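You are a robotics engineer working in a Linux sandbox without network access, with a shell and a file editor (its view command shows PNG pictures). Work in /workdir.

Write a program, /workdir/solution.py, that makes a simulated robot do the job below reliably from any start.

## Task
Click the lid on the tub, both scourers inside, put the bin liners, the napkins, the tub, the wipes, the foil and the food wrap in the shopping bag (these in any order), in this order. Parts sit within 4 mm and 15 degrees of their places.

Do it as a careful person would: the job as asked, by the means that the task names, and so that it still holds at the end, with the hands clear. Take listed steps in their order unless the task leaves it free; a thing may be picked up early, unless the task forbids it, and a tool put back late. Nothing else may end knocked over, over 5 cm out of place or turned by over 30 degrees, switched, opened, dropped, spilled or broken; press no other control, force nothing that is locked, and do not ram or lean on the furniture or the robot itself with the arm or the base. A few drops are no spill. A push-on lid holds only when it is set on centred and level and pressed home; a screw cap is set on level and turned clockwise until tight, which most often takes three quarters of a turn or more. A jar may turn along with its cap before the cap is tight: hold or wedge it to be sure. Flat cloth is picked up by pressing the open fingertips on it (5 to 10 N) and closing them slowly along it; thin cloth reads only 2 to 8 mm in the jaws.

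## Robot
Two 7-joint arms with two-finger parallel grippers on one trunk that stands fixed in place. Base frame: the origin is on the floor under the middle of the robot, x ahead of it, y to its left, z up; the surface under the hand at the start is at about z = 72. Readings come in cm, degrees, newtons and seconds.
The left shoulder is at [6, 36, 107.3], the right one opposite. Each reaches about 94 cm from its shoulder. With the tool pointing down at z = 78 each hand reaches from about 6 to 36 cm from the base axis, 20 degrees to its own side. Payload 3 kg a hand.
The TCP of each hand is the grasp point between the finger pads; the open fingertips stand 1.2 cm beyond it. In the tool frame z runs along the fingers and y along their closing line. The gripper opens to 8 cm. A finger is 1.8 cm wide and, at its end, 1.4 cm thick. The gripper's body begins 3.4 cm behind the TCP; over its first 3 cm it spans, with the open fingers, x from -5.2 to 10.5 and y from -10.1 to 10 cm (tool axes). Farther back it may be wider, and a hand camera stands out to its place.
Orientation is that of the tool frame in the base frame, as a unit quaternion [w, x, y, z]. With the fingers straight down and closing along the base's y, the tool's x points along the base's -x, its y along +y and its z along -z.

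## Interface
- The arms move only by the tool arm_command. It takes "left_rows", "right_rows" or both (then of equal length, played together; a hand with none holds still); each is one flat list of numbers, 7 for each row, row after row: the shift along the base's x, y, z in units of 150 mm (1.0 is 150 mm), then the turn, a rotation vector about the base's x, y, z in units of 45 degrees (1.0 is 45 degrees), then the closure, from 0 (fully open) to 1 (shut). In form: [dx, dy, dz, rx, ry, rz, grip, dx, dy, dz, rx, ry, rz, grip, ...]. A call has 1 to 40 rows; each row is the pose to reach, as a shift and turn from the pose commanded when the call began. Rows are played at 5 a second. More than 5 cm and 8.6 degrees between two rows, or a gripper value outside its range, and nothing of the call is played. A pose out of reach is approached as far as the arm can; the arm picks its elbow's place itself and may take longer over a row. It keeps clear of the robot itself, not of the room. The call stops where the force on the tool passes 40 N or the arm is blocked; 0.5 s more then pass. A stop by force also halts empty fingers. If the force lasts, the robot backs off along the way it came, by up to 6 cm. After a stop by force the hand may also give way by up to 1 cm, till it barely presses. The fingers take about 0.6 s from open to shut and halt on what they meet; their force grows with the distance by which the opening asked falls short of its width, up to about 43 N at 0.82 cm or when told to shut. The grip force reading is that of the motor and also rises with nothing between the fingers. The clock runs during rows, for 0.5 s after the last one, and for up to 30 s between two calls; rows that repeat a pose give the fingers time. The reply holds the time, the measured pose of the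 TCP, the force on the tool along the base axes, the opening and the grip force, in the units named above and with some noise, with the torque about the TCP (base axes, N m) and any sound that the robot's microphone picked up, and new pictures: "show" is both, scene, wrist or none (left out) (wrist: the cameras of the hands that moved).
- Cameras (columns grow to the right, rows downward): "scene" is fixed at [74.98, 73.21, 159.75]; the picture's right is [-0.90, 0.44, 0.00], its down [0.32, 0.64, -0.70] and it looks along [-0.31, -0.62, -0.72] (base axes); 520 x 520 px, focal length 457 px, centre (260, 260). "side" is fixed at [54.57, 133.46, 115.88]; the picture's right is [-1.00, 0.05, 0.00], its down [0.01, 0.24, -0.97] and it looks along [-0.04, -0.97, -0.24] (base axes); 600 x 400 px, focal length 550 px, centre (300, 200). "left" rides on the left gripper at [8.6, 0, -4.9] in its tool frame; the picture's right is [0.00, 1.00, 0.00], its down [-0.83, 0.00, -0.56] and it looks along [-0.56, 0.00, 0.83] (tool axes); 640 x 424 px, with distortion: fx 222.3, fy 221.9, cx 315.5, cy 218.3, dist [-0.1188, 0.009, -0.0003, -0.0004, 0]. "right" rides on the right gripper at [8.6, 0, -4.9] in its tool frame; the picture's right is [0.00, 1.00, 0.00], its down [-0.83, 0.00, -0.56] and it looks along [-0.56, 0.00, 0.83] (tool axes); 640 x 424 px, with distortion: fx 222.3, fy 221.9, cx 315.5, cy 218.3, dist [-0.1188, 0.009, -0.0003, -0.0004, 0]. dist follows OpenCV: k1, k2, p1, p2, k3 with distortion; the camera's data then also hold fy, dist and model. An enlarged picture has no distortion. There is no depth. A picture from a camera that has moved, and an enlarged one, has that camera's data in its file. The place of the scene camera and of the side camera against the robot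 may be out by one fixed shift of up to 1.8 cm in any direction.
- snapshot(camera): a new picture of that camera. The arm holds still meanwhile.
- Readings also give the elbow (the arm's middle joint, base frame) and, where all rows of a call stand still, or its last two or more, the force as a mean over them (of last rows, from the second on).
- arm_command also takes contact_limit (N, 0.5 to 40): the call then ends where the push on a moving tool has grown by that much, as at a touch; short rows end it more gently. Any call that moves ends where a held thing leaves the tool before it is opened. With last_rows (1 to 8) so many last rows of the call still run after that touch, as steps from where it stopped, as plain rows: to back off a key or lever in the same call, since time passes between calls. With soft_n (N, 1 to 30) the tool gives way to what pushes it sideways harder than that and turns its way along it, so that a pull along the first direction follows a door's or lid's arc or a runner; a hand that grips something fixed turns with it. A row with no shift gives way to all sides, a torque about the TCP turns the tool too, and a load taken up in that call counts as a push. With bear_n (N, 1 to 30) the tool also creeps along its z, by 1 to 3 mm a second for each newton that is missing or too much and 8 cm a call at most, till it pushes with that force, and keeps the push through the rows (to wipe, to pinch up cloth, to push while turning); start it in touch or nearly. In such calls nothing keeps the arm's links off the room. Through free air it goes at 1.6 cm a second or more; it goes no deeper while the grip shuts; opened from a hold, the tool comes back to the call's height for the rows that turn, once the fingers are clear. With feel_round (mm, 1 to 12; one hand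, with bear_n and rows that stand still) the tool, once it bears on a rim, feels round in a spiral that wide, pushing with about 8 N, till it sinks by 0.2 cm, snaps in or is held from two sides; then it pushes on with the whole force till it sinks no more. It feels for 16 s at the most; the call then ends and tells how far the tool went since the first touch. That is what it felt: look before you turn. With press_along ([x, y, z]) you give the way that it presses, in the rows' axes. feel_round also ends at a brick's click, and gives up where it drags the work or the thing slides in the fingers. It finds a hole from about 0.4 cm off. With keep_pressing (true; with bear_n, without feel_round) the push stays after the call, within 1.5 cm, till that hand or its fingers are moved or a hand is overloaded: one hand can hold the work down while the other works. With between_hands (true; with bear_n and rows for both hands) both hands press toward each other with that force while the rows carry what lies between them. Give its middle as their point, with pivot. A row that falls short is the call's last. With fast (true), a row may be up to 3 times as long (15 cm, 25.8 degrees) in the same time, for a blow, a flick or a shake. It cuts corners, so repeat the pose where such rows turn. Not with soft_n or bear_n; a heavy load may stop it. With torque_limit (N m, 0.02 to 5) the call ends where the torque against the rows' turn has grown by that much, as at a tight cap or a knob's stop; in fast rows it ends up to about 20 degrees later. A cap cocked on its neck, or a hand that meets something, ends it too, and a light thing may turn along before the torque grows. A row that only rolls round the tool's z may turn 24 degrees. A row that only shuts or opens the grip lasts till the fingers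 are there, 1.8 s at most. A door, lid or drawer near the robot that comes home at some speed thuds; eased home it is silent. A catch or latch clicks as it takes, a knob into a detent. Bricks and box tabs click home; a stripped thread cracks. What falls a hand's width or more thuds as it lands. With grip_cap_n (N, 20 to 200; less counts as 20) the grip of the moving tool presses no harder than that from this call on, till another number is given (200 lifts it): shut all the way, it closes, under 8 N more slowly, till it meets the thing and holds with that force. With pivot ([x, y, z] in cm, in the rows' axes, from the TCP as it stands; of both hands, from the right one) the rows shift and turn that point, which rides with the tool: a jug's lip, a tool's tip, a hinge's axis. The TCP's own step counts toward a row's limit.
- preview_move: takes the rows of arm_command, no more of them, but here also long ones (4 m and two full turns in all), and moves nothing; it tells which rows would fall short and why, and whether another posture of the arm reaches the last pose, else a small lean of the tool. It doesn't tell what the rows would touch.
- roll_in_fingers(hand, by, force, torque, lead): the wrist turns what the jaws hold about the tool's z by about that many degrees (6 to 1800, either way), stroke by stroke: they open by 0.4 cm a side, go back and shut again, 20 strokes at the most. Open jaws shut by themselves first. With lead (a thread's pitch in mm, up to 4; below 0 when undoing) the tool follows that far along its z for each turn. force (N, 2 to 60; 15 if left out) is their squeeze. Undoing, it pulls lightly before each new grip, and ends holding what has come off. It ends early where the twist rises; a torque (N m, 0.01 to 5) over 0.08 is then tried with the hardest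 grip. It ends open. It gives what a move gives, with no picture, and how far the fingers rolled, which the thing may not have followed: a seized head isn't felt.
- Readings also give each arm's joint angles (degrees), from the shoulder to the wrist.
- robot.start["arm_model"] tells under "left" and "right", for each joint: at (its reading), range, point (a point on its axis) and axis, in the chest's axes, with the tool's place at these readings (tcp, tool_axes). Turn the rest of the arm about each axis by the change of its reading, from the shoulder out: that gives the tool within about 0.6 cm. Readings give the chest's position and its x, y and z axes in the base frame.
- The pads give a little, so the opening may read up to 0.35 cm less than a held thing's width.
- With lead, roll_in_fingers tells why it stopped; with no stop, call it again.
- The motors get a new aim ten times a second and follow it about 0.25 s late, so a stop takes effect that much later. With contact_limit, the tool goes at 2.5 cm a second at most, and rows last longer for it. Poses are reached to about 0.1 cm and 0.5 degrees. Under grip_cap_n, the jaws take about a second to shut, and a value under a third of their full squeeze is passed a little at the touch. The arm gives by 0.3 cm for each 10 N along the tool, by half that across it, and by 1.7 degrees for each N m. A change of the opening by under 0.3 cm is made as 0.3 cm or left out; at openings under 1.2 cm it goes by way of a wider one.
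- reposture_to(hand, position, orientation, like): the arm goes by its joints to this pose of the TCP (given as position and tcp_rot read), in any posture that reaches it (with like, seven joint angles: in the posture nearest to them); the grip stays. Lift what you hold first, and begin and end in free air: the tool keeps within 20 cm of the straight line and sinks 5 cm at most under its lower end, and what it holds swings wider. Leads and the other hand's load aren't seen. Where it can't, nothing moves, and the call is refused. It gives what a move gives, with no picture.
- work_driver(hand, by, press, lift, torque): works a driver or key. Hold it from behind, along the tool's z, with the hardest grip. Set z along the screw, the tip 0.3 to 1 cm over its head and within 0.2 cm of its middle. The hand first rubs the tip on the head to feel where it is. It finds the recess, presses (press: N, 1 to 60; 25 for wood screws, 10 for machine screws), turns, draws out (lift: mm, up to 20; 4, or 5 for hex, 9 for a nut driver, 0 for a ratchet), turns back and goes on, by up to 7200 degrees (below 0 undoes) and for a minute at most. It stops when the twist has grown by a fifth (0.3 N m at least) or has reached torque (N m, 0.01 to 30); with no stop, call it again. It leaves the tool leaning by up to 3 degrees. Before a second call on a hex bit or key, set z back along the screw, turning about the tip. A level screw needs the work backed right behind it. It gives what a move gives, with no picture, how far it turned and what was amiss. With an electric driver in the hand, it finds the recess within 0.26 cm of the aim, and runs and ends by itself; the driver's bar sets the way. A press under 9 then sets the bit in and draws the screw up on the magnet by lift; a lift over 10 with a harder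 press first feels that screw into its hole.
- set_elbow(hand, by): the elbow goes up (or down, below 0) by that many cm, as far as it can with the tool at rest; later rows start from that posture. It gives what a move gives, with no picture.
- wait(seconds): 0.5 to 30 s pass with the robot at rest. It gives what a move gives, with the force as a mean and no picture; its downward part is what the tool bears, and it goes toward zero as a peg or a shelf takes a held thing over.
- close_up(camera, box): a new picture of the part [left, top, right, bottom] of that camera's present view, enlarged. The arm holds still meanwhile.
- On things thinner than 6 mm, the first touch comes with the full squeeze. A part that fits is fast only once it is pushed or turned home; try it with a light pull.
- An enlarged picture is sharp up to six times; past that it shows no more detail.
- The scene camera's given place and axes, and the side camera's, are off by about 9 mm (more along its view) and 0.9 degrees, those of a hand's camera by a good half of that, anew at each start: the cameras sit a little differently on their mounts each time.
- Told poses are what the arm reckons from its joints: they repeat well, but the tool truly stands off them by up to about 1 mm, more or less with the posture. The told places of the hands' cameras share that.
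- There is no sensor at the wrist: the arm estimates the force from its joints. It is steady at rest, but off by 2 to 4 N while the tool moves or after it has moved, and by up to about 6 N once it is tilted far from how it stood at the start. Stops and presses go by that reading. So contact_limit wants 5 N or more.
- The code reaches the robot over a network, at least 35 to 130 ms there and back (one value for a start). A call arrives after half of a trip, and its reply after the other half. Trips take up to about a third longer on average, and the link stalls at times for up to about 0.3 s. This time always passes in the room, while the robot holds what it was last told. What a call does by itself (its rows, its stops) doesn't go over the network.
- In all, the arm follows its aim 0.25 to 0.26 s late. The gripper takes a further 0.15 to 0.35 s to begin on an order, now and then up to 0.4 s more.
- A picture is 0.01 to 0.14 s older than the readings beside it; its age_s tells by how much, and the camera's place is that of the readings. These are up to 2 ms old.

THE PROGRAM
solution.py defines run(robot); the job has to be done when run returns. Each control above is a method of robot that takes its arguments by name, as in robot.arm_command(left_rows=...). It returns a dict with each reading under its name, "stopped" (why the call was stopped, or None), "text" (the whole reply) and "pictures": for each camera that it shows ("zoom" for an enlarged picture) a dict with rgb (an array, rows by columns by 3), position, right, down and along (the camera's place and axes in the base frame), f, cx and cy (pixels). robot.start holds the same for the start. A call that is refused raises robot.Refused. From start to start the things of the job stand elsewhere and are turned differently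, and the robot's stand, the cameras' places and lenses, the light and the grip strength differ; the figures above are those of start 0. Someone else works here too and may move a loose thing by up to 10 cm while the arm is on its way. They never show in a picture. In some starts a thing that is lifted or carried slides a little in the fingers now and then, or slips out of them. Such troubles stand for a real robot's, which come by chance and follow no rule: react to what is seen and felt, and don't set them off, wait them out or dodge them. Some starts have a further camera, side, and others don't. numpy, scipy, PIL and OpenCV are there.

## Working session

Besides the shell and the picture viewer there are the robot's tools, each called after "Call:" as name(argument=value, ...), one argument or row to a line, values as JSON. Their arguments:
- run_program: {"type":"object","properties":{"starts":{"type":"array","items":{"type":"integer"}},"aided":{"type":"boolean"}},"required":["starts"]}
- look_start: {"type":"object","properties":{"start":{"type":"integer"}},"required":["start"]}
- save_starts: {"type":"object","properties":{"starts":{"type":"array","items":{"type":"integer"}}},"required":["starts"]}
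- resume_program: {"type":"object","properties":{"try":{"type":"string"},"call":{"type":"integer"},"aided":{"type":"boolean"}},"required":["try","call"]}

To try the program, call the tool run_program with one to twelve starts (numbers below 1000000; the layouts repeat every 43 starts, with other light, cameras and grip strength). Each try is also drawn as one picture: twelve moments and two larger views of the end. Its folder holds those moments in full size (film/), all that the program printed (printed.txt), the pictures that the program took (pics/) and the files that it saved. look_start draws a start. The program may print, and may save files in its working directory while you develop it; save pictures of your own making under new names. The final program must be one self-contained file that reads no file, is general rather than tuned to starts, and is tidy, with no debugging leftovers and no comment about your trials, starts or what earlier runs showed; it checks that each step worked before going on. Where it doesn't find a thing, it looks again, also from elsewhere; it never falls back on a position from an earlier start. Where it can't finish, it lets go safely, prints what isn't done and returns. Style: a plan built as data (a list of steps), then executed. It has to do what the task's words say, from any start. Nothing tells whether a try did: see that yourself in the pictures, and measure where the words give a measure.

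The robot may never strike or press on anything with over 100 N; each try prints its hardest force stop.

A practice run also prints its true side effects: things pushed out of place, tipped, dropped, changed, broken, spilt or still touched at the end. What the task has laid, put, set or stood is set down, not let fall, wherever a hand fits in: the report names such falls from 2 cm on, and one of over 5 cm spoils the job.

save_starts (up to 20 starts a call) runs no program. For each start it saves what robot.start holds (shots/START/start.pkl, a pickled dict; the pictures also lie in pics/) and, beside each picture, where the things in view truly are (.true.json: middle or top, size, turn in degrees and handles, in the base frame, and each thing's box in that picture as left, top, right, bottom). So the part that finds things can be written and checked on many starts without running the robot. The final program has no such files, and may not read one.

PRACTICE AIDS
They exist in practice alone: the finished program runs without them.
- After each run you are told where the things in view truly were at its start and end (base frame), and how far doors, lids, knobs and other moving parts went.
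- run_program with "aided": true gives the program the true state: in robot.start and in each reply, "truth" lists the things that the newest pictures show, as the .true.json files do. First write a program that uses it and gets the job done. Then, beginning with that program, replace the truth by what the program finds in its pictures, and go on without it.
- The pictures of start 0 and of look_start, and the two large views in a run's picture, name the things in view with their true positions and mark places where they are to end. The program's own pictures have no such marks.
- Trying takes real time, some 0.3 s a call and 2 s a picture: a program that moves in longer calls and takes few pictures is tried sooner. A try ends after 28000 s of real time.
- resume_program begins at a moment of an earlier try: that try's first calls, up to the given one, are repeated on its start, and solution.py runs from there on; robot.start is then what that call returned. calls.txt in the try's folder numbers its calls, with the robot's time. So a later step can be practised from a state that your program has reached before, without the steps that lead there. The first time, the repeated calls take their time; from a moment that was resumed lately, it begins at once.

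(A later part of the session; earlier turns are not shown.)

```bash
cd /workdir; cat src/f_job.py
```

```text
# --------------------------------------------------------------------------- the job

TRIES = 5
LID_LEAD = 0.35


@dataclass
class Load:
    """The thing in the working hand."""
    name: str
    solid: Solid
    grip: Grip
    facing: float = 1.0     # -1 where its heading is opposite to the hand's


class Job:
    def __init__(self, robot):
        self.robot = robot
        self.world = World()
        self.arms = Arms(robot)
        self.planner = Planner(self.world, self.arms)
        self.eyes = Eyes(robot, self.world, self.arms)
        self.load = None
        self.round = 0      # how often the present step has been tried before

    # ---- getting about and finding things

    def approach(self, choose):
        """Go to the way that choose(last choice) gives, looking and choosing anew until it holds."""
        arms, way = self.arms, None
        for _ in range(8):
            last, way = way, choose(way)
            if way is None:
                return None
            hand, here = way.hand, arms.pose[way.hand]
            looked, in_bag = last and last.hand == hand, way.goal and way.goal.in_bag
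            if looked and not in_bag and here.is_near(last.hover, 1.0, 5) and way.end.is_near(last.end, 1.0, 5):
                way = replace(way, high=last.high, hover=last.hover)
            lookout = way.high if in_bag else way.hover
            if looked and here.is_near(lookout, 2.0, 10):
                arms.go(hand, lookout)
                arms.way = way
                return way
            if looked and here.is_near(way.high, 6.0, 20):
                arms.go(hand, way.high, lookout)
                arms.way = way
            elif (hand == arms.working and arms.way and lookout is way.hover
                  and self.planner.is_clear(hand, here, way.hover, self.load)):
                arms.go(hand, way.hover)
                arms.way = way
            else:
                arms.travel(hand, way.high)
                if not self.load:
                    arms.open(hand, MAX_OPENING)
            self.eyes.observe(hand, self.load)
        raise Setback('the place keeps changing')

    def look_round(self, targets, height, is_enough, slant=0.45):
        """Look down at one point after another, each time from a new side, till it is enough."""
        cameras = []
        for target in targets:
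            if is_enough():
                break
            self.arms.leave()
            view = self.planner.viewpoint(target, height, slant, cameras)
            if view:
                self.arms.travel(*view)
                cameras.append(self.eyes.observe(view[0]))
        return is_enough()

    def find(self, name):
        """Where the thing lies; one that has been lost is looked for, first where it was."""
        world = self.world
        if not world.knows(name) and not self.load:
            targets = [world.table.outer([x, y, 0]) for y, x in product((32, -32, 48, -48, 0), (-14, 14))]
            if name in world.loose:
                last = world.loose[name].centre * [1, 1, 0] + TABLE_Z * UP
                targets = [last] * 3 + sorted(targets, key=lambda target: np.linalg.norm(target - last))
            height, slant = ((38, 0.45), (30, 0.15), (45, 0.6))[self.round % 3]
            self.look_round(targets, height, lambda: world.knows(name) or name not in world.unbagged(), slant)
        if world.knows(name):
            return world.loose[name]
        if name in SLOTS and world.is_lost(name) and world.bag.distance(world.loose[name].centre) < -1:
            world.pack(name, world.rested_in_bag(replace(world.loose.pop(name), doubt=UNCHECKED), 1.0)[0])
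            raise Setback(f'no sign of the {name}, lost over the bag, on the table: counted as in the bag')
        raise Setback(f'no sign of the {name} on the table')

    def inspect(self, name):
        """Place the thing exactly, from close by; on a later try afresh and at another slant."""
        loose, solid = self.world.loose, self.find(name)
        if self.round:
            loose[name] = replace(solid, doubt=UNCHECKED)
        self.look_round([solid.centre] * 2, 30, lambda: name not in loose or loose[name].doubt < 0.3,
                        slant=0.15 * (1 + self.round % 3))
        return self.find(name)

    def look_into_bag(self, is_enough):
        return self.look_round([self.world.bag.centre] * 3, 45, is_enough, slant=0.15)

    # ---- taking and setting down

    def take(self, name, goals, limit=np.inf):
        """Take the thing in a grip that also serves one of the goals(); False if there is none."""
        def choose(last):
            self.find(name)
            return self.planner.transfer(name, goals(), limit, last)

        way = self.approach(choose)
        if way is None:
            return False
        self.descend(way, name)
        if not self.arms.clasp(way.hand, KINDS[name]):
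            raise Setback(f'the fingers missed the {name}', name)
        self.world.drooping = None
        solid = self.world.loose.pop(name)
        self.load = Load(name, solid, way.grip.carrying(solid), np.sign(heading(solid.yaw) @ heading(way.end.yaw)))
        self.arms.play(way.hand, [way.end.raised(0.7), way.end.towards(way.near, 0.55), way.near])
        self.check_load()
        self.arms.go(way.hand, way.hover, step=2.0)
        return True

    def descend(self, way, name):
        """Lower the open fingers round the thing, with a last look from just over it."""
        self.arms.open(way.hand, way.opening)
        self.arms.go(way.hand, way.near, step=2.5)
        if self.round == 0 and self.eyes.has_moved(way.hand, name):
            raise Setback(f'the place of the {name} has changed', name)
        if self.arms.feel(way.hand, way.end) > 0.35:
            raise Setback(f'the fingers met something over the {name}', name)

    def check_load(self):
        if not self.arms.holds(self.arms.working):
            raise Setback(f'the {self.load.name} slipped out')
        if self.load.name == 'closed tub' and not self.is_latched():
            raise Setback('the lid came off')

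    def bring(self, goals):
        """Carry the load to just over one of the goals(); returns the way, or None."""
        hand = self.arms.working

        def choose(_):
            self.check_load()
            return self.planner.placement(self.load.name, hand, self.load.grip, goals())

        way = self.approach(choose)
        if way:
            self.arms.go(hand, way.hover, way.near, way.end.shifted(1.5 * UP), step=2.5)
            self.check_load()
        return way

    def release(self, way, below):
        """Lower the load till it touches or is that far below its place, let go and draw back."""
        self.arms.feel(way.hand, way.end.shifted(-below * UP), step=0.25)
        self.arms.open(way.hand, way.opening)
        self.load = None
        self.arms.go(way.hand, way.near, step=1.5)
        self.arms.go(way.hand, way.hover, step=2.5)

    def set_down(self, goals):
        """Set the load down at one of the goals(); False if the hand can reach none."""
        name = self.load.name
        way = self.bring(goals)
        if way is None:
            return False
        there = replace(way.goal.solid, doubt=UNCHECKED)
        if way.goal.in_bag:
            self.world.pack(name, there)
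        else:
            self.world.loose[name] = there
        self.release(way, -0.1 if KINDS[name].tilt else 0.6 if way.goal.in_bag else 0.1)
        if way.goal.in_bag:
            self.arms.leave()
        self.eyes.observe(way.hand)
        return True

    def put_aside(self):
        load = self.load
        here = load.grip.held(load.solid, self.arms.pose[self.arms.working])
        spots = self.planner.free_spots(load.name, here, tuple(SHOULDERS))
        if not self.set_down(lambda: spots) and not self.set_down(lambda: [Goal(load.solid)]):
            raise Setback(f'there is no free place for the {load.name}')

    def make_handy(self, name, hands):
        """Move the thing to where one of the hands has free access: carry it, or else push it."""
        spots = self.planner.free_spots(name, self.inspect(name), hands)
        plan = None if self.take(name, lambda: spots, limit=12.0) else self.planner.shove(name)
        if plan is None:
            if not self.load and not self.take(name, lambda: spots):
                raise Setback(f'no hand can get at the {name}', name)
            if not self.set_down(lambda: spots):
                self.put_aside()
            return
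        way, push = plan
        self.arms.travel(way.hand, way.high)
        self.arms.open(way.hand, way.opening)
        self.arms.way = way
        self.arms.go(way.hand, way.hover, way.near, step=2.5)
        if self.arms.feel(way.hand, way.end) < 0.8:
            self.arms.feel(way.hand, way.end.shifted(push), step=0.5, force=10)
            self.world.loose[name] = replace(self.world.loose[name].shifted(push), doubt=UNCHECKED)
            self.arms.go(way.hand, self.arms.pose[way.hand].shifted(6 * UP - 0.5 * unit(push)), step=2.0)
            self.arms.way = None
        self.arms.leave()
        self.eyes.observe(way.hand)

    def fetch(self, name, goals):
        """Get the thing into a hand that can take it to one of the goals()."""
        for _ in range(4):
            if self.take(name, goals, limit=7.0):
                return
            grip = Grip(0.0, self.find(name).size[2] / 2 - KINDS[name].depth, 0.0)
            able = [hand for hand in SHOULDERS
                    if next(self.planner.ways_to_put(name, hand, grip, goals()), None)] or list(SHOULDERS)
            if any(self.planner.is_handy(name, self.find(name), hand) for hand in able):
                break
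            self.make_handy(name, able)
        if not self.take(name, goals):
            raise Setback(f'no hand can take the {name} to its place', name)

    def bring_to_tub(self, name, goals):
        """Get the tub into the open, and the thing to just over one of the goals() on it."""
        for _ in range(4):
            tub = self.find('tub')
            if not any(self.planner.is_handy('tub', tub, hand) for hand in SHOULDERS):
                self.make_handy('tub', tuple(SHOULDERS))
        self.fetch(name, goals)
        way = self.bring(goals)
        if way is None:
            raise Setback('the tub is out of reach')
        return way

    # ---- the steps of the plan

    def survey(self):
        world = self.world
        for hand in SHOULDERS:
            self.eyes.observe(hand, picture=None if self.arms.working else self.robot.start['pictures'][hand])
        if not self.look_round([vec(50, y, TABLE_Z) for y in (0, 25, -25)], 50, lambda: world.table):
            raise Setback('no sign of the table')
        targets = [world.table.outer([x, y, 0]) for x, y in product((-9, 9), (0, 20, -20, 40, -40))]
        if not self.look_round(targets, 45, lambda: world.bag, slant=0.15):
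            raise Setback('no sign of the bag')
        self.look_into_bag(lambda: world.bag.doubt < 0.5)
        for side in (-1, 1):
            self.look_round([world.table.outer([0, 33 * side, 0])], 45, lambda: False)

    def is_bag_found(self):
        return self.world.bag

    def find_things(self):
        for name in self.world.unbagged():
            self.find(name)

    def are_things_found(self):
        return all(name in self.world.loose for name in self.world.unbagged())

    def seat_scourer(self, _):
        def pockets():
            self.find('tub')
            return [Goal(world.pocket(end).shifted(0.5 * UP), beside=('tub',))
                    for end in (1, -1) if end not in world.seated.values()]

        world = self.world
        name = next(name for name in SCOURERS if name not in world.seated)
        way = self.bring_to_tub(name, pockets)
        world.lose(name, way.goal.solid)
        self.release(way, 0.0)
        self.eyes.observe(way.hand)
        self.look_round([way.goal.solid.centre] * 3, 26, lambda: name in world.seated or world.loose[name].doubt < 0.25)

    def are_seated(self, number):
        return len(self.world.seated) >= number

    def set_lid_on(self):
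        """Lay the lid on the tub, a little off along it so that a known end sinks over the neck."""
        def seat():
            tub = self.find('tub')
            if not self.are_seated(len(SCOURERS)):
                raise Setback('a scourer is not in its pocket')
            return [Goal(KINDS['lid'].at(*tub.outer([LID_LEAD, 0, 0])[:2], tub.yaw, tub.top), beside=('tub',))]

        way = self.bring_to_tub('lid', seat)
        self.world.cover()
        self.arms.sounds.clear()
        self.release(way, -0.08)
        self.eyes.observe(way.hand)

    def is_covered(self):
        return self.world.covered

    def over_tub(self, depth):
        """Bring a hand upright over the covered tub; returns its way down to that depth."""
        way = self.approach(lambda _: self.planner.first_followable(
            self.planner.ways_straight_down('closed tub', self.find('closed tub'), SHOULDERS, depth)))
        if way is None:
            raise Setback('the tub is out of reach')
        return way

    def click_lid(self):
        """Work the loose lid home from either end; one that will not go is taken off again."""
        for direction in (-1, 1):
            way = self.over_tub(2.3)
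            self.slide_lid(way, direction)
            self.press_lid(way)
            if self.is_latched():
                self.eyes.observe(way.hand)
                return
        way = self.over_tub(0.5)
        self.descend(way, 'closed tub')
        self.arms.clasp(way.hand, KINDS['lid'])
        self.hold_bare_lid()
        self.arms.go(way.hand, way.near, way.hover, step=2.0)
        raise Setback('the lid does not click')

    def slide_lid(self, way, direction):
        """Centre the lid on the tub between the jaws, then slide it till it drags the tub along."""
        arms, hand, kind, tub = self.arms, way.hand, KINDS['closed tub'], self.world.loose['closed tub']
        self.descend(way, 'closed tub')
        arms.clasp(hand, kind)
        arms.open(hand, 6.3)
        upper = way.end.shifted(1.6 * UP)
        arms.go(hand, upper, step=1.0)
        arms.clasp(hand, kind)
        slide = direction * 0.9 * heading(tub.yaw)
        arms.go(hand, upper.shifted(slide + 0.05 * UP), step=0.25)
        arms.open(hand, 6.6)
        self.world.loose['closed tub'] = replace(tub.shifted(slide), doubt=UNCHECKED)

    def press_lid(self, way):
        arms, hand, tub = self.arms, way.hand, self.world.loose['closed tub']
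        top = replace(way.end, at=tub.outer([0, 0, tub.size[2] / 2 + FINGERTIP]))
        arms.go(hand, top.shifted(1.5 * UP), step=1.5)
        arms.open(hand, 3.0)
        arms.go(hand, top.shifted(0.6 * UP), step=0.5)
        for force in (24, 36):
            if not self.is_latched():
                arms.feel(hand, top.shifted(-1.5 * UP), step=0.12, force=force)
                arms.go(hand, top.shifted(0.9 * UP), step=0.5)
        arms.go(hand, way.hover, step=2.5)
        arms.open(hand, MAX_OPENING)

    def hold_bare_lid(self):
        """Note that the hand has the lid without the tub."""
        self.world.uncover()
        lid = self.world.loose.pop('lid')
        self.load = Load('lid', lid, Grip(0.0, lid.size[2] / 2 - KINDS['lid'].depth, 0.0))

    def is_latched(self):
        return self.world.covered and self.arms.sounds[-1:] == ['snap']

    def look_at_handles(self):
        self.world.drooping = None
        self.look_into_bag(lambda: self.world.drooping is not None)

    def fold_handle_out(self):
        world, arms = self.world, self.arms
        world.bag = replace(world.bag, doubt=UNCHECKED)
        self.look_at_handles()
        if not world.drooping:
            return
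        plan = self.planner.handle_arc(world.drooping[0])
        if plan is None:
            raise Setback('no hand reaches the handle')
        hand, (above, pinch, *arc, clear) = plan
        arms.travel(hand, above)
        arms.open(hand, 5.6)
        arms.go(hand, pinch, step=2.5)
        arms.shut(hand)
        arms.play(hand, [pose for a, b in zip([pinch] + arc, arc) for pose in between(a, b, 2.0, 7.0)])
        arms.open(hand, MAX_OPENING)
        arms.go(hand, clear, step=2.5)
        world.bag = replace(world.bag, doubt=UNCHECKED)
        self.look_at_handles()

    def is_opening_free(self):
        return self.world.drooping == [] or not self.world.loose

    def put_in_bag(self, name):
        def places():
            return self.planner.bag_goals(name, leeway=self.round)

        self.fetch(name, places)
        if not self.set_down(places):
            raise Setback(f'there is no way into the bag for the {name} in this grip')
        self.look_at_handles()
        if not self.look_into_bag(lambda: self.world.packed[name].doubt < UNCHECKED):
            print(f'Set down in the bag, but not to be made out there: the {name}')

    def is_bagged(self, name):
        return name in self.world.packed

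    # ---- carrying the plan out

    def recover(self):
        """After a setback: hold nothing, stand clear and see what has happened."""
        arms, world, hand, load = self.arms, self.world, self.arms.working, self.load
        if hand is None:
            return
        if load and (not arms.holds(hand) or load.name == 'closed tub' and not self.is_latched()):
            world.lose(load.name, load.grip.held(load.solid, arms.pose[hand]))
            self.load = None
            if arms.holds(hand):
                self.hold_bare_lid()
        if self.load:
            self.put_aside()
        arms.open(hand, max(arms.width(hand), arms.way.opening) if arms.way else MAX_OPENING)
        arms.leave()
        arms.open(hand, MAX_OPENING)
        self.eyes.observe(hand)

    def withdraw(self):
        self.arms.leave()
        if self.arms.working:
            self.arms.go(self.arms.working, PARKED[self.arms.working])

    def attempt(self, action, *arguments):
        """Whether the action ran through. Any fault counts as a setback, so that a load is still set down."""
        try:
            action(self, *arguments)
            return True
        except Exception as setback:
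            print(f'Setback: {setback}')
            suspect = getattr(setback, 'suspect', None)
            if suspect in self.world.loose:
                self.world.lose(suspect, self.world.loose[suspect])
            return False

    def carry_out(self, plan):
        """Work on the first step that is not done till none is left; returns those not done."""
        def undone():
            return [step for step in plan if not step.is_done(self, *step.arguments)]

        tries = Counter()
        while True:
            step = next((step for step in undone() if step.vital or tries[step] < TRIES), None)
            if step is None or tries[step] == TRIES:
                return undone()
            self.round = tries[step]
            tries[step] += 1
            if not self.attempt(step.action, *step.arguments):
                if not any(self.attempt(Job.recover) for _ in range(TRIES)):
                    return undone()


@dataclass(frozen=True)
class Step:
    title: str
    action: object
    is_done: object
    arguments: tuple = ()
    vital: bool = True      # whether the later steps have to wait for it


PLAN = [
    Step('find the bag', Job.survey, Job.is_bag_found),
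    Step('find the things', Job.find_things, Job.are_things_found, vital=False),
    Step('seat the first scourer', Job.seat_scourer, Job.are_seated, (1,)),
    Step('seat the second scourer', Job.seat_scourer, Job.are_seated, (2,)),
    Step('set the lid on the tub', Job.set_lid_on, Job.is_covered),
    Step('click the lid home', Job.click_lid, Job.is_latched),
    Step('fold the handles out of the way', Job.fold_handle_out, Job.is_opening_free, vital=False),
    *(Step(f'bag the {name}', Job.put_in_bag, Job.is_bagged, (name,), vital=False) for name in SLOTS),
]


def run(robot):
    job = Job(robot)
    undone = job.carry_out(PLAN)
    if undone and not job.load:
        # What was hemmed in or hidden may be free, now that other things are gone.
        undone = job.carry_out(PLAN)
    job.attempt(Job.withdraw)
    print('Not done: ' + '; '.join(step.title for step in undone) if undone else 'Done.')
```

```bash
cd /workdir; cat src/e_eyes.py
```

```text
# --------------------------------------------------------------------------- seeing

# Hue, its tolerance and the least saturation of each product colour.
COLOURS = {'blue': (219, 14, 0.3), 'pale blue': (222, 22, 0.09), 'amber': (46, 7, 0.35), 'yellow': (56, 9, 0.25),
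           'lime': (92, 22, 0.25), 'green': (146, 22, 0.16), 'teal': (192, 16, 0.13)}
CAMERA_AXIS = unit(vec(-0.56, 0.0, 0.83))
STRONG_MATCH, GOOD_MATCH, POOR_MATCH = 0.78, 0.58, 0.4
SHAPE_SLACK = 0.3       # how far a real outline may stray from its model


def ramp(values, low, high):
    return np.clip((values - low) / (high - low), 0, 1)


def camera_roll(degrees):
    return Rotation.from_rotvec(degrees * CAMERA_AXIS, degrees=True).as_matrix()


class View:
    """One picture of a hand camera: its geometry, and maps of the cues that tell things apart.

    The mounting is how the camera sits off its told place: a shift in the tool's frame, and a roll.
    """

    def __init__(self, picture, pose, mounting=(0.0, 0.0, 0.0, 0.0)):
        self.pose = pose
        turn = pose.axes @ camera_roll(mounting[3]) @ pose.axes.T
        self.eye = picture['position'] + pose.axes @ mounting[:3]
        self.axes = np.array([picture['right'], picture['down'], picture['along']]) @ turn.T
        self.lens = np.array([[picture['f'], 0, picture['cx']], [0, picture['fy'], picture['cy']], [0, 0, 1]])
        self.distortion = np.asarray(picture['dist'], float)
        rgb = cv2.GaussianBlur(picture['rgb'].astype(np.float32), (0, 0), 0.8) + 4
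        sample = rgb[:2 * len(rgb) // 3:4, ::4].reshape(-1, 3)
        sample = sample[sample.sum(1) >= np.percentile(sample.sum(1), 40)]
        cast = np.median(sample / sample.mean(1, keepdims=True), axis=0)
        self.rgb = rgb / (cast * np.median(sample.mean(1)))
        self.hsv = cv2.cvtColor(self.rgb, cv2.COLOR_RGB2HSV)
        self.light = np.log(self.rgb.mean(2))
        self.cues = {'dark': -self.light, **dict.fromkeys(('light', 'edge', 'crease'), 3 * self.light)}

    def cue(self, name):
        if name not in self.cues:
            hue, saturation = self.hsv[..., 0], self.hsv[..., 1]
            if name == 'black':
                cue = ramp(-self.light, 0.5, 1.3) * (1 - ramp(saturation, 0.15, 0.3))
            elif name == 'steel':
                grain = np.abs(self.light - cv2.GaussianBlur(self.light, (0, 0), 2.0))
                grain = cv2.morphologyEx(grain, cv2.MORPH_CLOSE, np.ones((3, 3)))
                cue = ramp(cv2.medianBlur(grain, 5), 0.02, 0.08) * (1 - ramp(saturation, 0.15, 0.3))
            else:
                middle, tolerance, least = COLOURS[name]
                off = np.abs(nearest_turn(hue - middle, 0))
                cue = (1 - ramp(off, 0.6 * tolerance, 1.4 * tolerance)) * ramp(saturation, 0.4 * least, 1.6 * least)
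            self.cues[name] = cue.astype(np.float32)
        return self.cues[name]

    def sample(self, cue, pixels):
        return cv2.remap(self.cue(cue), pixels.astype(np.float32), None, cv2.INTER_LINEAR,
                         borderMode=cv2.BORDER_REPLICATE)

    def project(self, points):
        ahead = (points - self.eye) @ self.axes.T
        flat = ahead[:, :2] / np.maximum(ahead[:, 2:], 0.1)
        spread = (flat ** 2).sum(1, keepdims=True)
        flat = flat * (1 + self.distortion[0] * spread + self.distortion[1] * spread ** 2)
        return flat * self.lens.diagonal()[:2] + self.lens[:2, 2]

    def on_level(self, pixels, z):
        """Where the rays through the pixels meet that height; far off for those that do not."""
        flat = cv2.undistortPoints(np.reshape(pixels, (-1, 1, 2)).astype(float), self.lens, self.distortion)[:, 0]
        rays = np.column_stack([flat, np.ones(len(flat))]) @ self.axes
        return self.eye + rays * (z - self.eye[2]) / np.minimum(rays[:, 2:], -0.01)

    def in_frame(self, pixels):
        return ((pixels > 3) & (pixels < np.subtract(self.light.shape[::-1], 4))).all(1)

    def outline(self, corners, number):
        """Points along the outline of a convex shape as this camera sees it, and their tangents."""
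        rays = corners - self.eye
        ahead = unit((rays / np.linalg.norm(rays, axis=1, keepdims=True)).mean(0))
        right = unit(np.cross(self.axes[1], ahead))
        flat = rays @ np.transpose([right, np.cross(ahead, right)]) / np.maximum(rays @ ahead, 0.01)[:, None]
        ring = corners[cv2.convexHull(flat.astype(np.float32), returnPoints=False)[:, 0]]
        sides = np.roll(ring, -1, axis=0) - ring
        lengths = np.linalg.norm(sides, axis=1)
        along = (np.arange(number) + 0.5) * lengths.sum() / number
        side = np.searchsorted(lengths.cumsum(), along)
        tangents = sides[side] / lengths[side, None]
        return ring[side] + tangents * (along - (lengths.cumsum() - lengths)[side])[:, None], tangents

    def steps(self, cue, pixels, normals, offsets):
        """How well the cue steps down going outwards, at half-pixel offsets along each normal."""
        def beside(by):
            return self.sample(cue, pixels[:, None] + (offsets + by)[:, None] * normals[:, None])

        step = beside(-1.5) - beside(1.5)
        if cue == 'crease':
            step = np.minimum(beside(-3.5), beside(3.5) + 0.1) - beside(0.0)
        step = np.abs(step) if cue == 'edge' else np.maximum(step, 0)
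        return 1.3 * step / (step + 0.35)


@dataclass
class Match:
    values: np.ndarray = None
    score: float = 0.0      # how much of the outlines in sight the picture bears out
    weakest: float = 0.0    # the score of the part that fits worst
    seen: float = 0.0       # how much is in sight of the part that is most hidden
    solid: Solid = None

    @property
    def merit(self):
        return (self.score + self.weakest) / 2 * min(1.0, 0.55 + 0.55 * self.seen)

    @property
    def is_sure(self):
        return self.merit > GOOD_MATCH and self.solid.doubt < UNCHECKED

    def merged(self, known, period=180):
        """The place that the match and what was known give together, unless the thing has moved."""
        if known is None:
            return self.solid
        solid = replace(self.solid, yaw=nearest_turn(self.solid.yaw, known.yaw, period))
        shift, turn = known.centre - solid.centre, known.yaw - solid.yaw
        moved = np.linalg.norm(shift) + np.radians(abs(turn)) * abs(solid.size[0] - solid.size[1]) / 2
        if moved > 2 * (solid.doubt + known.doubt):
            return solid
        share = 1 / (1 + (known.doubt / solid.doubt) ** 4)
        return replace(solid, centre=solid.centre + share * shift, yaw=solid.yaw + share * turn,
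                       doubt=min(solid.doubt, known.doubt), proof=max(solid.proof, known.proof))


@lru_cache(maxsize=None)
def lattice(dimensions):
    return np.array(sorted(product(range(-4, 5), repeat=dimensions), key=np.linalg.norm), float)


def match(view, parts, place, values, spans, in_sight, rounds=4):
    """Search ever more finely for the values that lay the parts' outlines on the picture.

    Each part is a cue and the corners of a convex shape; place(values) gives their turn and shift.
    """
    values, strides, found = np.array(values, float), np.array(spans, float) / 4, None
    start, trials = values, lattice(len(values))
    for _ in range(rounds):
        turn, shift = place(values)
        points, tangents = (np.vstack(rows) for rows in zip(*(view.outline(corners @ turn.T + shift, 60)
                                                              for _, corners in parts)))
        pixels = view.project(points)
        shown = view.in_frame(pixels) & in_sight(points)
        if shown.mean() < 0.15:
            return Match(values)
        points, pixels, part = points[shown], pixels[shown], np.flatnonzero(shown) // 60
        normals = (view.project(points + 0.01 * tangents[shown]) - pixels) @ [[0, -1], [1, 0]]
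        normals /= np.linalg.norm(normals, axis=1, keepdims=True) + 1e-9
        own = (points - shift) @ turn
        moves = np.array([5 * ((view.project(own @ moved.T + to) - pixels) * normals).sum(1)
                          for moved, to in map(place, values + np.diag(strides) / 5)])
        reach = int(min(8 * np.abs(moves).sum(0).max() + 2, 200))
        offsets = np.arange(-reach, reach + 1) / 2
        steps = np.vstack([view.steps(parts[i][0], pixels[part == i], normals[part == i], offsets)
                           for i in np.unique(part)])
        slack = max(1.5 * np.linalg.norm(moves, axis=0).mean(),
                    SHAPE_SLACK * view.lens[0, 0] / np.linalg.norm(points - view.eye, axis=1).mean())
        hill = -(np.arange(-int(2 * slack), int(2 * slack) + 1)[None] / (2 * slack)) ** 2
        steps = ndimage.grey_dilation(steps, structure=0.8 * hill, mode='nearest')
        index = np.clip(np.rint(2 * trials @ moves).astype(int) + reach, 0, 2 * reach)
        support = steps[np.arange(len(steps)), index]
        tried = values + trials * strides
        best = (support.mean(1) - 0.01 * (((tried - start) / spans) ** 2).sum(1)).argmax()
        values, support = tried[best], support[best]
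        scores = [support[part == i].mean() for i in np.unique(part) if (part == i).sum() >= 12]
        found = Match(values, support.mean(), min(scores, default=0.0), shown.reshape(-1, 60).mean(1).min())
        strides = strides / 2.6
    return found


def slab(length, width, heights, radius=0.0, shift=0.0):
    """Corners of a block with rounded upright edges."""
    arc = [radius * (heading(angle)[:2] - 1) + [length / 2, width / 2] for angle in (0, 30, 60, 90)]
    corners = [(shift + a * x, b * y, z) for (x, y), a, b, z in product(arc, (1, -1), (1, -1), heights)]
    return np.unique(corners, axis=0)


def drum(start, end, radius):
    return np.array([(x, *(radius * heading(angle)[:2])) for x in (start, end) for angle in range(0, 360, 15)])


def ball(radius, height):
    levels = np.linspace(-height / 2, height / 2, 9)
    return np.vstack([drum(z, z, np.sqrt(radius ** 2 - z ** 2))[::2, ::-1] for z in levels])


TUB = np.vstack([slab(10.6, 5.6, (-1.05, 0.45), 0.8), slab(10.1, 5.2, (1.05,), 0.8)])
SCOURER = [('steel', ball(2.25, 3.4)), ('edge', ball(1.9, 3.4))]
LINERS = np.vstack([drum(-4.2, 4.2, 2.2), drum(-3.9, 3.9, 2.5)])
NAPKINS = slab(10.7, 5.3, (-1.9, 1.9), 0.3)
# The outlines by which each thing is known, about its middle; the first is the one searched for.
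LOOKS = {
    'tub': [('blue', TUB)],
    'lid': [('amber', slab(4.9, 2.2, (1.45,)))],
    'closed tub': [('amber', slab(4.9, 2.2, (2.2,))), ('pale blue', TUB - 1.15 * UP)],
    'first scourer': SCOURER,
    'second scourer': SCOURER,
    'bin liners': [('black', LINERS), ('edge', LINERS)],
    'napkins': [('teal', NAPKINS), ('edge', NAPKINS)],
    'wipes': [('lime', np.vstack([slab(12.5, 5.7, (0.0,)), slab(8.8, 5.0, (-1.4, 1.4))]))],
    'foil': [('green', slab(4.9, 4.0, (2.1,), shift=8.25)), ('edge', slab(21.4, 4.2, (2.1,)))],
    'food wrap': [('yellow', drum(3.0, 10.3, 2.1)), ('edge', drum(-10.3, 10.3, 2.1))],
}
MARKED = ('lid', 'foil', 'food wrap')       # things whose first outline is a mark on their top
BAG_LOOK = [('light', slab(19.9, 30.1, (-8.9,))), ('crease', slab(20.6, 30.8, (-8.9,)))]
HANDLE_LOOK = [('light', np.array([(-2.3 + 7.1 * x, 7.2 * y, 7.9 - 3.0 * x)
                                   for x, y, _ in map(heading, range(-90, 91, 15))]))]
TABLE_LOOK = [('light', slab(*TABLE.size[:2], (0.0,)))]
PADS = [('dark', np.array(list(product((0.87,), side * vec(4.0, 4.9), (-0.5, 0.94))))) for side in (1, -1)]


def best_of(matches):
    return max(matches, key=lambda found: found.merit, default=Match())


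class Sight:
    """What one picture shows of the world."""

    def __init__(self, view, world, opening, load):
        self.view, self.world = view, world
        self.hand = [Solid(vec(0, 0, -7.0), 0.0, vec(4.4, 20.4, 7.2))]
        self.hand += [Solid(vec(0, side * (opening / 2 + out), z), 0.0, vec(2.2, width, height))
                      for side in (1, -1) for out, width, z, height in ((0.7, 1.8, 0.1, 2.6), (1.8, 2.0, -2.3, 2.6))]
        self.held = [replace(load.grip.held(load.solid, view.pose), size=load.solid.size + 0.8)] if load else []

    def past_hand(self, points):
        pose = self.view.pose
        eye, points = ((part - pose.at) @ pose.axes for part in (self.view.eye, points))
        return ~np.any([box.hides(eye, points) for box in self.hand], axis=0)

    def past_bag(self, points):
        bag, eye = self.world.bag, self.view.eye
        if bag is None:
            return True
        at_rim = points + (eye - points) * ((bag.top - points[:, 2]) / (eye[2] - points[:, 2]))[:, None]
        through_top = (np.abs(bag.inner(at_rim)[:, :2]) < bag.size[:2] / 2 - 0.7).all(1) & (eye[2] > bag.top)
        return np.where(bag.distance(points) < 0.2, through_top, ~bag.hides(eye, points, 0.3))

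    def past_things(self, *ignored):
        """A test of which points nothing hides, but for the things named."""
        world = self.world
        solids = self.held + [solid for solid in world.others(*ignored) if solid.doubt < LOST]
        solids += [world.from_bag(solid) for name, solid in world.packed.items() if name not in ignored]

        def in_sight(points):
            shown = self.past_hand(points) & ('bag' in ignored or self.past_bag(points))
            for solid in solids:
                shown &= ~solid.hides(self.view.eye, points, -0.2)
            return shown
        return in_sight

    def fit(self, parts, solid, span, in_sight, rounds=4, turn=10.0, pivot=0.0):
        """Shift and turn a level solid, about a point along it, till its outlines match."""
        def place(values):
            return about(2, values[2]), vec(*values[:2], solid.centre[2]) - pivot * heading(values[2])

        found = match(self.view, parts, place, [*solid.outer([pivot, 0, 0])[:2], solid.yaw], (span, span, turn),
                      in_sight, rounds)
        centre = place(found.values)[1]
        away = self.view.eye - centre
        doubt = (0.05 + 0.006 * (away @ away) / max(away[2], 1.0)) / max(found.seen, 0.1) ** 2
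        found.solid = replace(solid, centre=centre, yaw=found.values[2], doubt=doubt, proof=found.merit)
        return found

    def best_fit(self, parts, guesses, span, in_sight, turn=10.0, pivot=0.0):
        rough = sorted((self.fit(parts, guess, span, in_sight, 1, turn, pivot) for guess in guesses),
                       key=lambda found: -found.merit)
        return best_of(self.fit(parts, found.solid, span / 2, in_sight, 4, turn, pivot) for found in rough[:4])

    def table(self):
        guesses = [TABLE.at(x, y, 0.0) for x in range(40, 91, 10) for y in range(-40, 41, 10)]
        return self.best_fit(TABLE_LOOK, guesses, 6.0, self.past_hand, turn=4.0)

    def bag(self):
        """Match the bag's floor, which shows from above the opening and keeps its shape."""
        known, eye, in_sight = self.world.bag, self.view.eye, self.past_things('bag')
        if eye[2] < TRAVEL_Z or known and (np.abs(known.inner(eye)[:2]) > known.size[:2] / 2 + 4).any():
            return Match()
        found = self.fit(BAG_LOOK, known, 1.5, in_sight, turn=3.0) if known else Match()
        if found.merit < GOOD_MATCH:
            guesses = [BAG.at(*eye[:2] + (x, y), self.world.table.yaw + turn)
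                       for x, y, turn in product(range(-12, 13, 4), range(-16, 17, 4), (0, 14, -14))]
            found = self.best_fit(BAG_LOOK, guesses, 2.6, in_sight, turn=8.0)
        if found.merit < GOOD_MATCH + 0.06:
            return Match()
        from_high = eye[2] > found.solid.top + 20 and found.seen > 0.85
        return replace(found, solid=replace(found.solid, doubt=0.3 if from_high else 0.9))

    def drooping_handles(self):
        """The handles whose bows lie over the opening; None unless seen from high above it."""
        def droops(bag):
            return self.fit(HANDLE_LOOK, bag, 1.2, lambda points: bag.inner(points)[:, 0] > -0.8, 2, 4.0).score > 0.78

        bag, eye = self.world.bag, self.view.eye
        if eye[2] < bag.top + 20 or (np.abs(bag.inner(eye)[:2]) > bag.size[:2] / 2 + 2).any():
            return None
        return [side for side, turn in ((1, 0), (-1, 180)) if droops(replace(bag, yaw=bag.yaw + turn))]

    def slides(self, load):
        """The shifts of the held thing along its length that agree with the colour mark on its top."""
        cue, corners = LOOKS[load.name][0]
        solid = load.grip.held(load.solid, self.view.pose)
        half, flanks = solid.size[0] / 2, min(corners[:, 1].max(), 1.6) * np.outer((-1, 1), (0.5, 0.7, 0.9))
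        places = load.grip.along + np.arange(-10.0, 10.0, 0.1)
        points = solid.outer([(x, y, solid.rise(y)) for x, y in product(places, flanks.ravel())])
        pixels = self.view.project(points)
        shown = (self.view.in_frame(pixels) & self.past_hand(points)).reshape(len(places), -1).all(1)
        colour = self.view.sample(cue, pixels[None]).reshape(len(places), *flanks.shape)
        marked = colour[shown].max(2).min(1) > 0.4
        shifts = load.grip.along + np.arange(0.5 - half, half - 0.5, 0.1)
        on_thing = load.facing * (places[shown] - shifts[:, None])
        expected = (corners[:, 0].min() < on_thing) & (on_thing < corners[:, 0].max())
        errors = ((expected != marked) * np.where(np.abs(on_thing) < half, 0.1, 0.03)).sum(1)
        return shifts[errors < min(errors.min() + 0.25, 1.5)]

    def clear_view(self, name, on_wall=False):
        ignored = ('tub', *SCOURERS) if name in SCOURERS else ('tub', name) if name == 'closed tub' else (name,)
        return self.past_things('bag', *ignored) if on_wall else self.past_things(*ignored)

    def would_show(self, name, solid):
        """Whether the thing could not be missed, were it there."""
        eye, points = self.view.eye, solid.surface()
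        shown = self.view.in_frame(self.view.project(points)) & self.clear_view(name)(points)
        for handle in self.world.handles():
            shown &= ~handle.hides(eye, points) | (handle.distance(eye) < 0)
        away = eye - solid.centre
        return shown.mean() > 0.8 and away @ away < 65 * away[2]

    def track(self, name, solid, span=1.5):
        """Match the thing near where it should be."""
        in_sight = self.clear_view(name, name in self.world.loose and self.world.is_on_wall(solid))
        fits = [self.fit(LOOKS[name], replace(solid, yaw=solid.yaw + flip), span, in_sight)
                for flip in range(0, KINDS[name].period, 180)]
        if name == 'closed tub' and fits[0].merit < STRONG_MATCH:
            # A lid that is still loose may lie askew, so the tub and the lid's label are matched apart.
            label, tub = (self.fit([part], solid, span, in_sight) for part in LOOKS[name])
            fits.append(replace(tub, weakest=min(label.score, tub.score)))
        return best_of(fits)

    def search(self, name, bottom, is_possible, on_wall=False):
        """Match the thing, lying at that height, wherever its colour shows."""
        cue, corners = LOOKS[name][0]
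        pivot, kind, in_sight = corners[:, 0].mean(), KINDS[name], self.clear_view(name, on_wall)
        mask = cv2.morphologyEx((self.view.cue(cue) > 0.5).astype(np.uint8), cv2.MORPH_OPEN, np.ones((3, 3)))
        pixels = 2 * np.argwhere(mask[::2, ::2])[:, ::-1]
        if len(pixels) < 4:
            return Match()
        spots = self.view.on_level(pixels, bottom + kind.size[2] / 2 + corners[:, 2].mean())
        spots = spots[(self.world.table.distance(spots * [1, 1, 0] + TABLE_Z * UP) < 0.5) & in_sight(spots)]
        _, cell, counts = np.unique(spots[:, :2] // 3.0, axis=0, return_inverse=True, return_counts=True)
        yaws = (0,) if name in SCOURERS else range(0, kind.period, 20)
        shifts = (0.0, -2.8, 2.8) if name == 'bin liners' else (pivot,)
        guesses = []
        for index in np.argsort(-counts)[:24 if name in SCOURERS else 12]:
            middle = spots[cell.ravel() == index].mean(0)
            guesses += [kind.at(*(middle - shift * heading(yaw))[:2], yaw, bottom)
                        for yaw, shift in product(yaws, shifts)]
        found = self.best_fit(LOOKS[name], filter(is_possible, guesses), 2.4, in_sight, 12.0, pivot)
        return found if found.solid and is_possible(found.solid) else Match()


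class Eyes:
    """Keeps the world up to date from the hand cameras' pictures."""

    def __init__(self, robot, world, arms):
        self.robot, self.world, self.arms = robot, world, arms
        self.mountings = {hand: [] for hand in SHOULDERS}

    def calibrate(self, hand, picture):
        """Find how the camera sits on its mount from where the open finger pads show."""
        view = View(picture, self.arms.pose[hand])

        def place(mounting):
            back, axes = camera_roll(-mounting[3]), view.pose.axes
            return axes @ back, view.pose.at + axes @ (CAMERA_AT - back @ (CAMERA_AT + mounting[:3]))

        def fit(guess, rounds):
            return match(view, PADS, place, guess, (0.7, 0.7, 1.0, 1.2), lambda points: True, rounds)

        rough = sorted((fit((0.8 * x, 0.8 * y, 1.3 * z, 0), 2) for x, y, z in product((-1, 0, 1), repeat=3)),
                       key=lambda found: -found.merit)
        found = best_of(fit(found.values, 5) for found in rough[:3])
        if found.score > 0.72:
            self.mountings[hand].append(found.values)

    def look(self, hand, load=None, picture=None):
        """The sight from that hand's camera."""
        opening = self.arms.width(hand)
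        picture = picture or self.robot.snapshot(camera=hand)['pictures'][hand]
        if opening > MAX_OPENING - 0.1 and len(self.mountings[hand]) < 5:
            self.calibrate(hand, picture)
        view = View(picture, self.arms.pose[hand], np.median(self.mountings[hand] or [np.zeros(4)], axis=0))
        return Sight(view, self.world, opening, load)

    def has_moved(self, hand, name):
        known = self.world.loose[name]
        found = self.look(hand).track(name, known)
        return found.merit < POOR_MATCH or found.is_sure and np.linalg.norm(found.solid.centre - known.centre) > 0.9

    def observe(self, hand, load=None, picture=None):
        """Learn from a picture of that hand's camera; returns where the camera was."""
        world, sight = self.world, self.look(hand, load, picture)
        if world.table is None:
            found = sight.table()
            world.table = found.solid if found.merit > GOOD_MATCH else None
        if world.table:
            self.update_bag(sight)
        if load and load.name in MARKED:
            self.update_grip(sight, load)
        if world.bag:
            self.update_things(sight, load and load.name)
        return sight.view.eye

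    def update_bag(self, sight):
        world, found = self.world, sight.bag()
        if found.is_sure:
            world.bag = found.merged(world.bag)
        if world.bag and world.drooping is None:
            world.drooping = sight.drooping_handles()

    def update_grip(self, sight, load):
        shifts = sight.slides(load)
        if len(shifts) and np.abs(shifts).min() > 0.8:
            load.grip = replace(load.grip, along=load.grip.along - np.median(shifts))

    def update_things(self, sight, held):
        world = self.world
        if world.is_lost('lid') and 'tub' in world.loose and len(world.seated) == len(SCOURERS):
            self.check_for_lid_on_tub(sight)
        names = [name for name in world.unbagged() if name != held]
        for name in sorted(names, key=lambda name: -KINDS[name].size[0]):
            if name not in SCOURERS:
                self.update_loose(sight, name)
        if world.is_lost('closed tub'):
            self.check_for_bare_tub(sight)
        self.update_scourers(sight, [name for name in SCOURERS if name != held])
        for name, solid in list(world.loose.items()):
            if world.knows(name) and solid.bottom < TABLE_Z + 1 and not self.has_room(name, solid, solid.proof):
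                world.lose(name, solid)
        for name in list(world.packed):
            self.update_packed(sight, name)

    def has_room(self, name, solid, proof):
        """Whether the thing could lie there. One thing can pass for part of another, so the
        better proof counts; scourers, which print resembles, give way to all else."""
        world, axis = self.world, solid.outer(np.outer((-0.5, 0, 0.5), (solid.size[0] - solid.size[1], 0, 0)))
        rivals = [other for other in world.others(name, *SCOURERS * (name not in SCOURERS))
                  if other.doubt < LOST and (name in SCOURERS or other.proof >= proof)]
        return (world.on_table(solid, -2.0) and all(other.distance(axis).min() > 0.8 for other in rivals)
                and (world.bag.distance(axis).min() > 0.8 or proof >= STRONG_MATCH and world.is_on_wall(solid)))

    def search_table(self, sight, name):
        def is_on_tub(solid):
            return world.loose['tub'].distance(solid.centre) < 2.0 and all(
                world.pocket(end).distance(solid.centre) > 1.0 for end in world.seated.values())

        def has_room(solid):
            return self.has_room(name, solid, min(solid.proof, STRONG_MATCH))

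        world = self.world
        found = sight.search(name, TABLE_Z, has_room)
        if name in SCOURERS and world.knows('tub') and not world.knows(name) and not found.is_sure:
            found = sight.search(name, world.loose['tub'].top - 0.5, is_on_tub)
        if world.is_lost(name) and found.merit < STRONG_MATCH:
            found = best_of([found, sight.search(name, TABLE_Z, has_room, on_wall=True)])
        return found

    def search_bag(self, sight, name):
        def is_inside(solid):
            return self.world.room_in_bag(solid.surface(50.0)) > -1.5

        if self.world.bag.distance(sight.view.eye * [1, 1, 0] + TABLE_Z * UP) > 2:
            return Match()
        layers = {round(solid.top) for solid in self.world.contents()} | {TABLE_Z + BAG_FLOOR}
        return best_of(sight.search(name, bottom, is_inside) for bottom in layers)

    def update_loose(self, sight, name):
        world = self.world
        known = world.loose[name] if world.knows(name) else None
        found = sight.track(name, known) if known else Match()
        unproven = not known or known.proof < STRONG_MATCH
        if found.merit < STRONG_MATCH and (unproven or np.linalg.norm(sight.view.eye - known.centre) < 60):
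            elsewhere = self.search_table(sight, name)
            if elsewhere.is_sure and elsewhere.merit > found.merit + 0.05 and (
                    not known or elsewhere.merit > known.proof + 0.1
                    or np.linalg.norm(elsewhere.solid.centre - known.centre) < 12):
                found = elsewhere
        if found.is_sure:
            world.loose[name] = found.merged(known, KINDS[name].period)
        elif known and found.merit < POOR_MATCH and sight.would_show(name, known):
            world.loose[name] = replace(known, doubt=LOST)
        elif world.is_lost(name) and name in SLOTS:
            found = self.search_bag(sight, name)
            if found.is_sure and found.seen > 0.85:
                del world.loose[name]
                world.pack(name, found.solid)

    def check_for_lid_on_tub(self, sight):
        tub = self.world.loose['tub']
        if sight.track('closed tub', KINDS['closed tub'].at(*tub.centre[:2], tub.yaw)).is_sure:
            self.world.cover()

    def check_for_bare_tub(self, sight):
        found = self.search_table(sight, 'tub')
        if found.is_sure and found.merit > STRONG_MATCH:
            self.world.uncover()
            self.world.loose['tub'] = found.solid
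            self.update_loose(sight, 'lid')

    def update_scourers(self, sight, names):
        """Note which pockets of the open tub are filled, and follow the scourers that are in none."""
        world = self.world
        for end in (1, -1) if world.knows('tub') else ():
            pocket = world.pocket(end)
            found = sight.track(SCOURERS[0], pocket, 1.2)
            doubt, off = found.solid.doubt, np.linalg.norm(found.solid.centre - pocket.centre)
            sitter = next((name for name in world.seated if world.seated[name] == end), None)
            missing = [name for name in names if name in world.loose
                       and (not world.knows(name) or pocket.distance(world.loose[name].centre) < 0)]
            if sitter and doubt < 0.25 and (found.merit < 0.47 or found.merit > 0.7 and off > 1.0):
                del world.seated[sitter]
                world.lose(sitter, pocket)
            elif missing and not sitter and doubt < 0.3 and found.merit > 0.5 and off < 0.4 + 2 * doubt:
                del world.loose[missing[0]]
                world.seated[missing[0]] = end
        for name in names:
            if name not in world.seated:
                self.update_loose(sight, name)

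    def update_packed(self, sight, name):
        world = self.world
        known = world.from_bag(world.packed[name])
        found = sight.track(name, known, 2.0)
        if not found.is_sure and known.doubt >= UNCHECKED:
            found = self.search_bag(sight, name)
        if found.is_sure:
            world.pack(name, found.merged(known))
```

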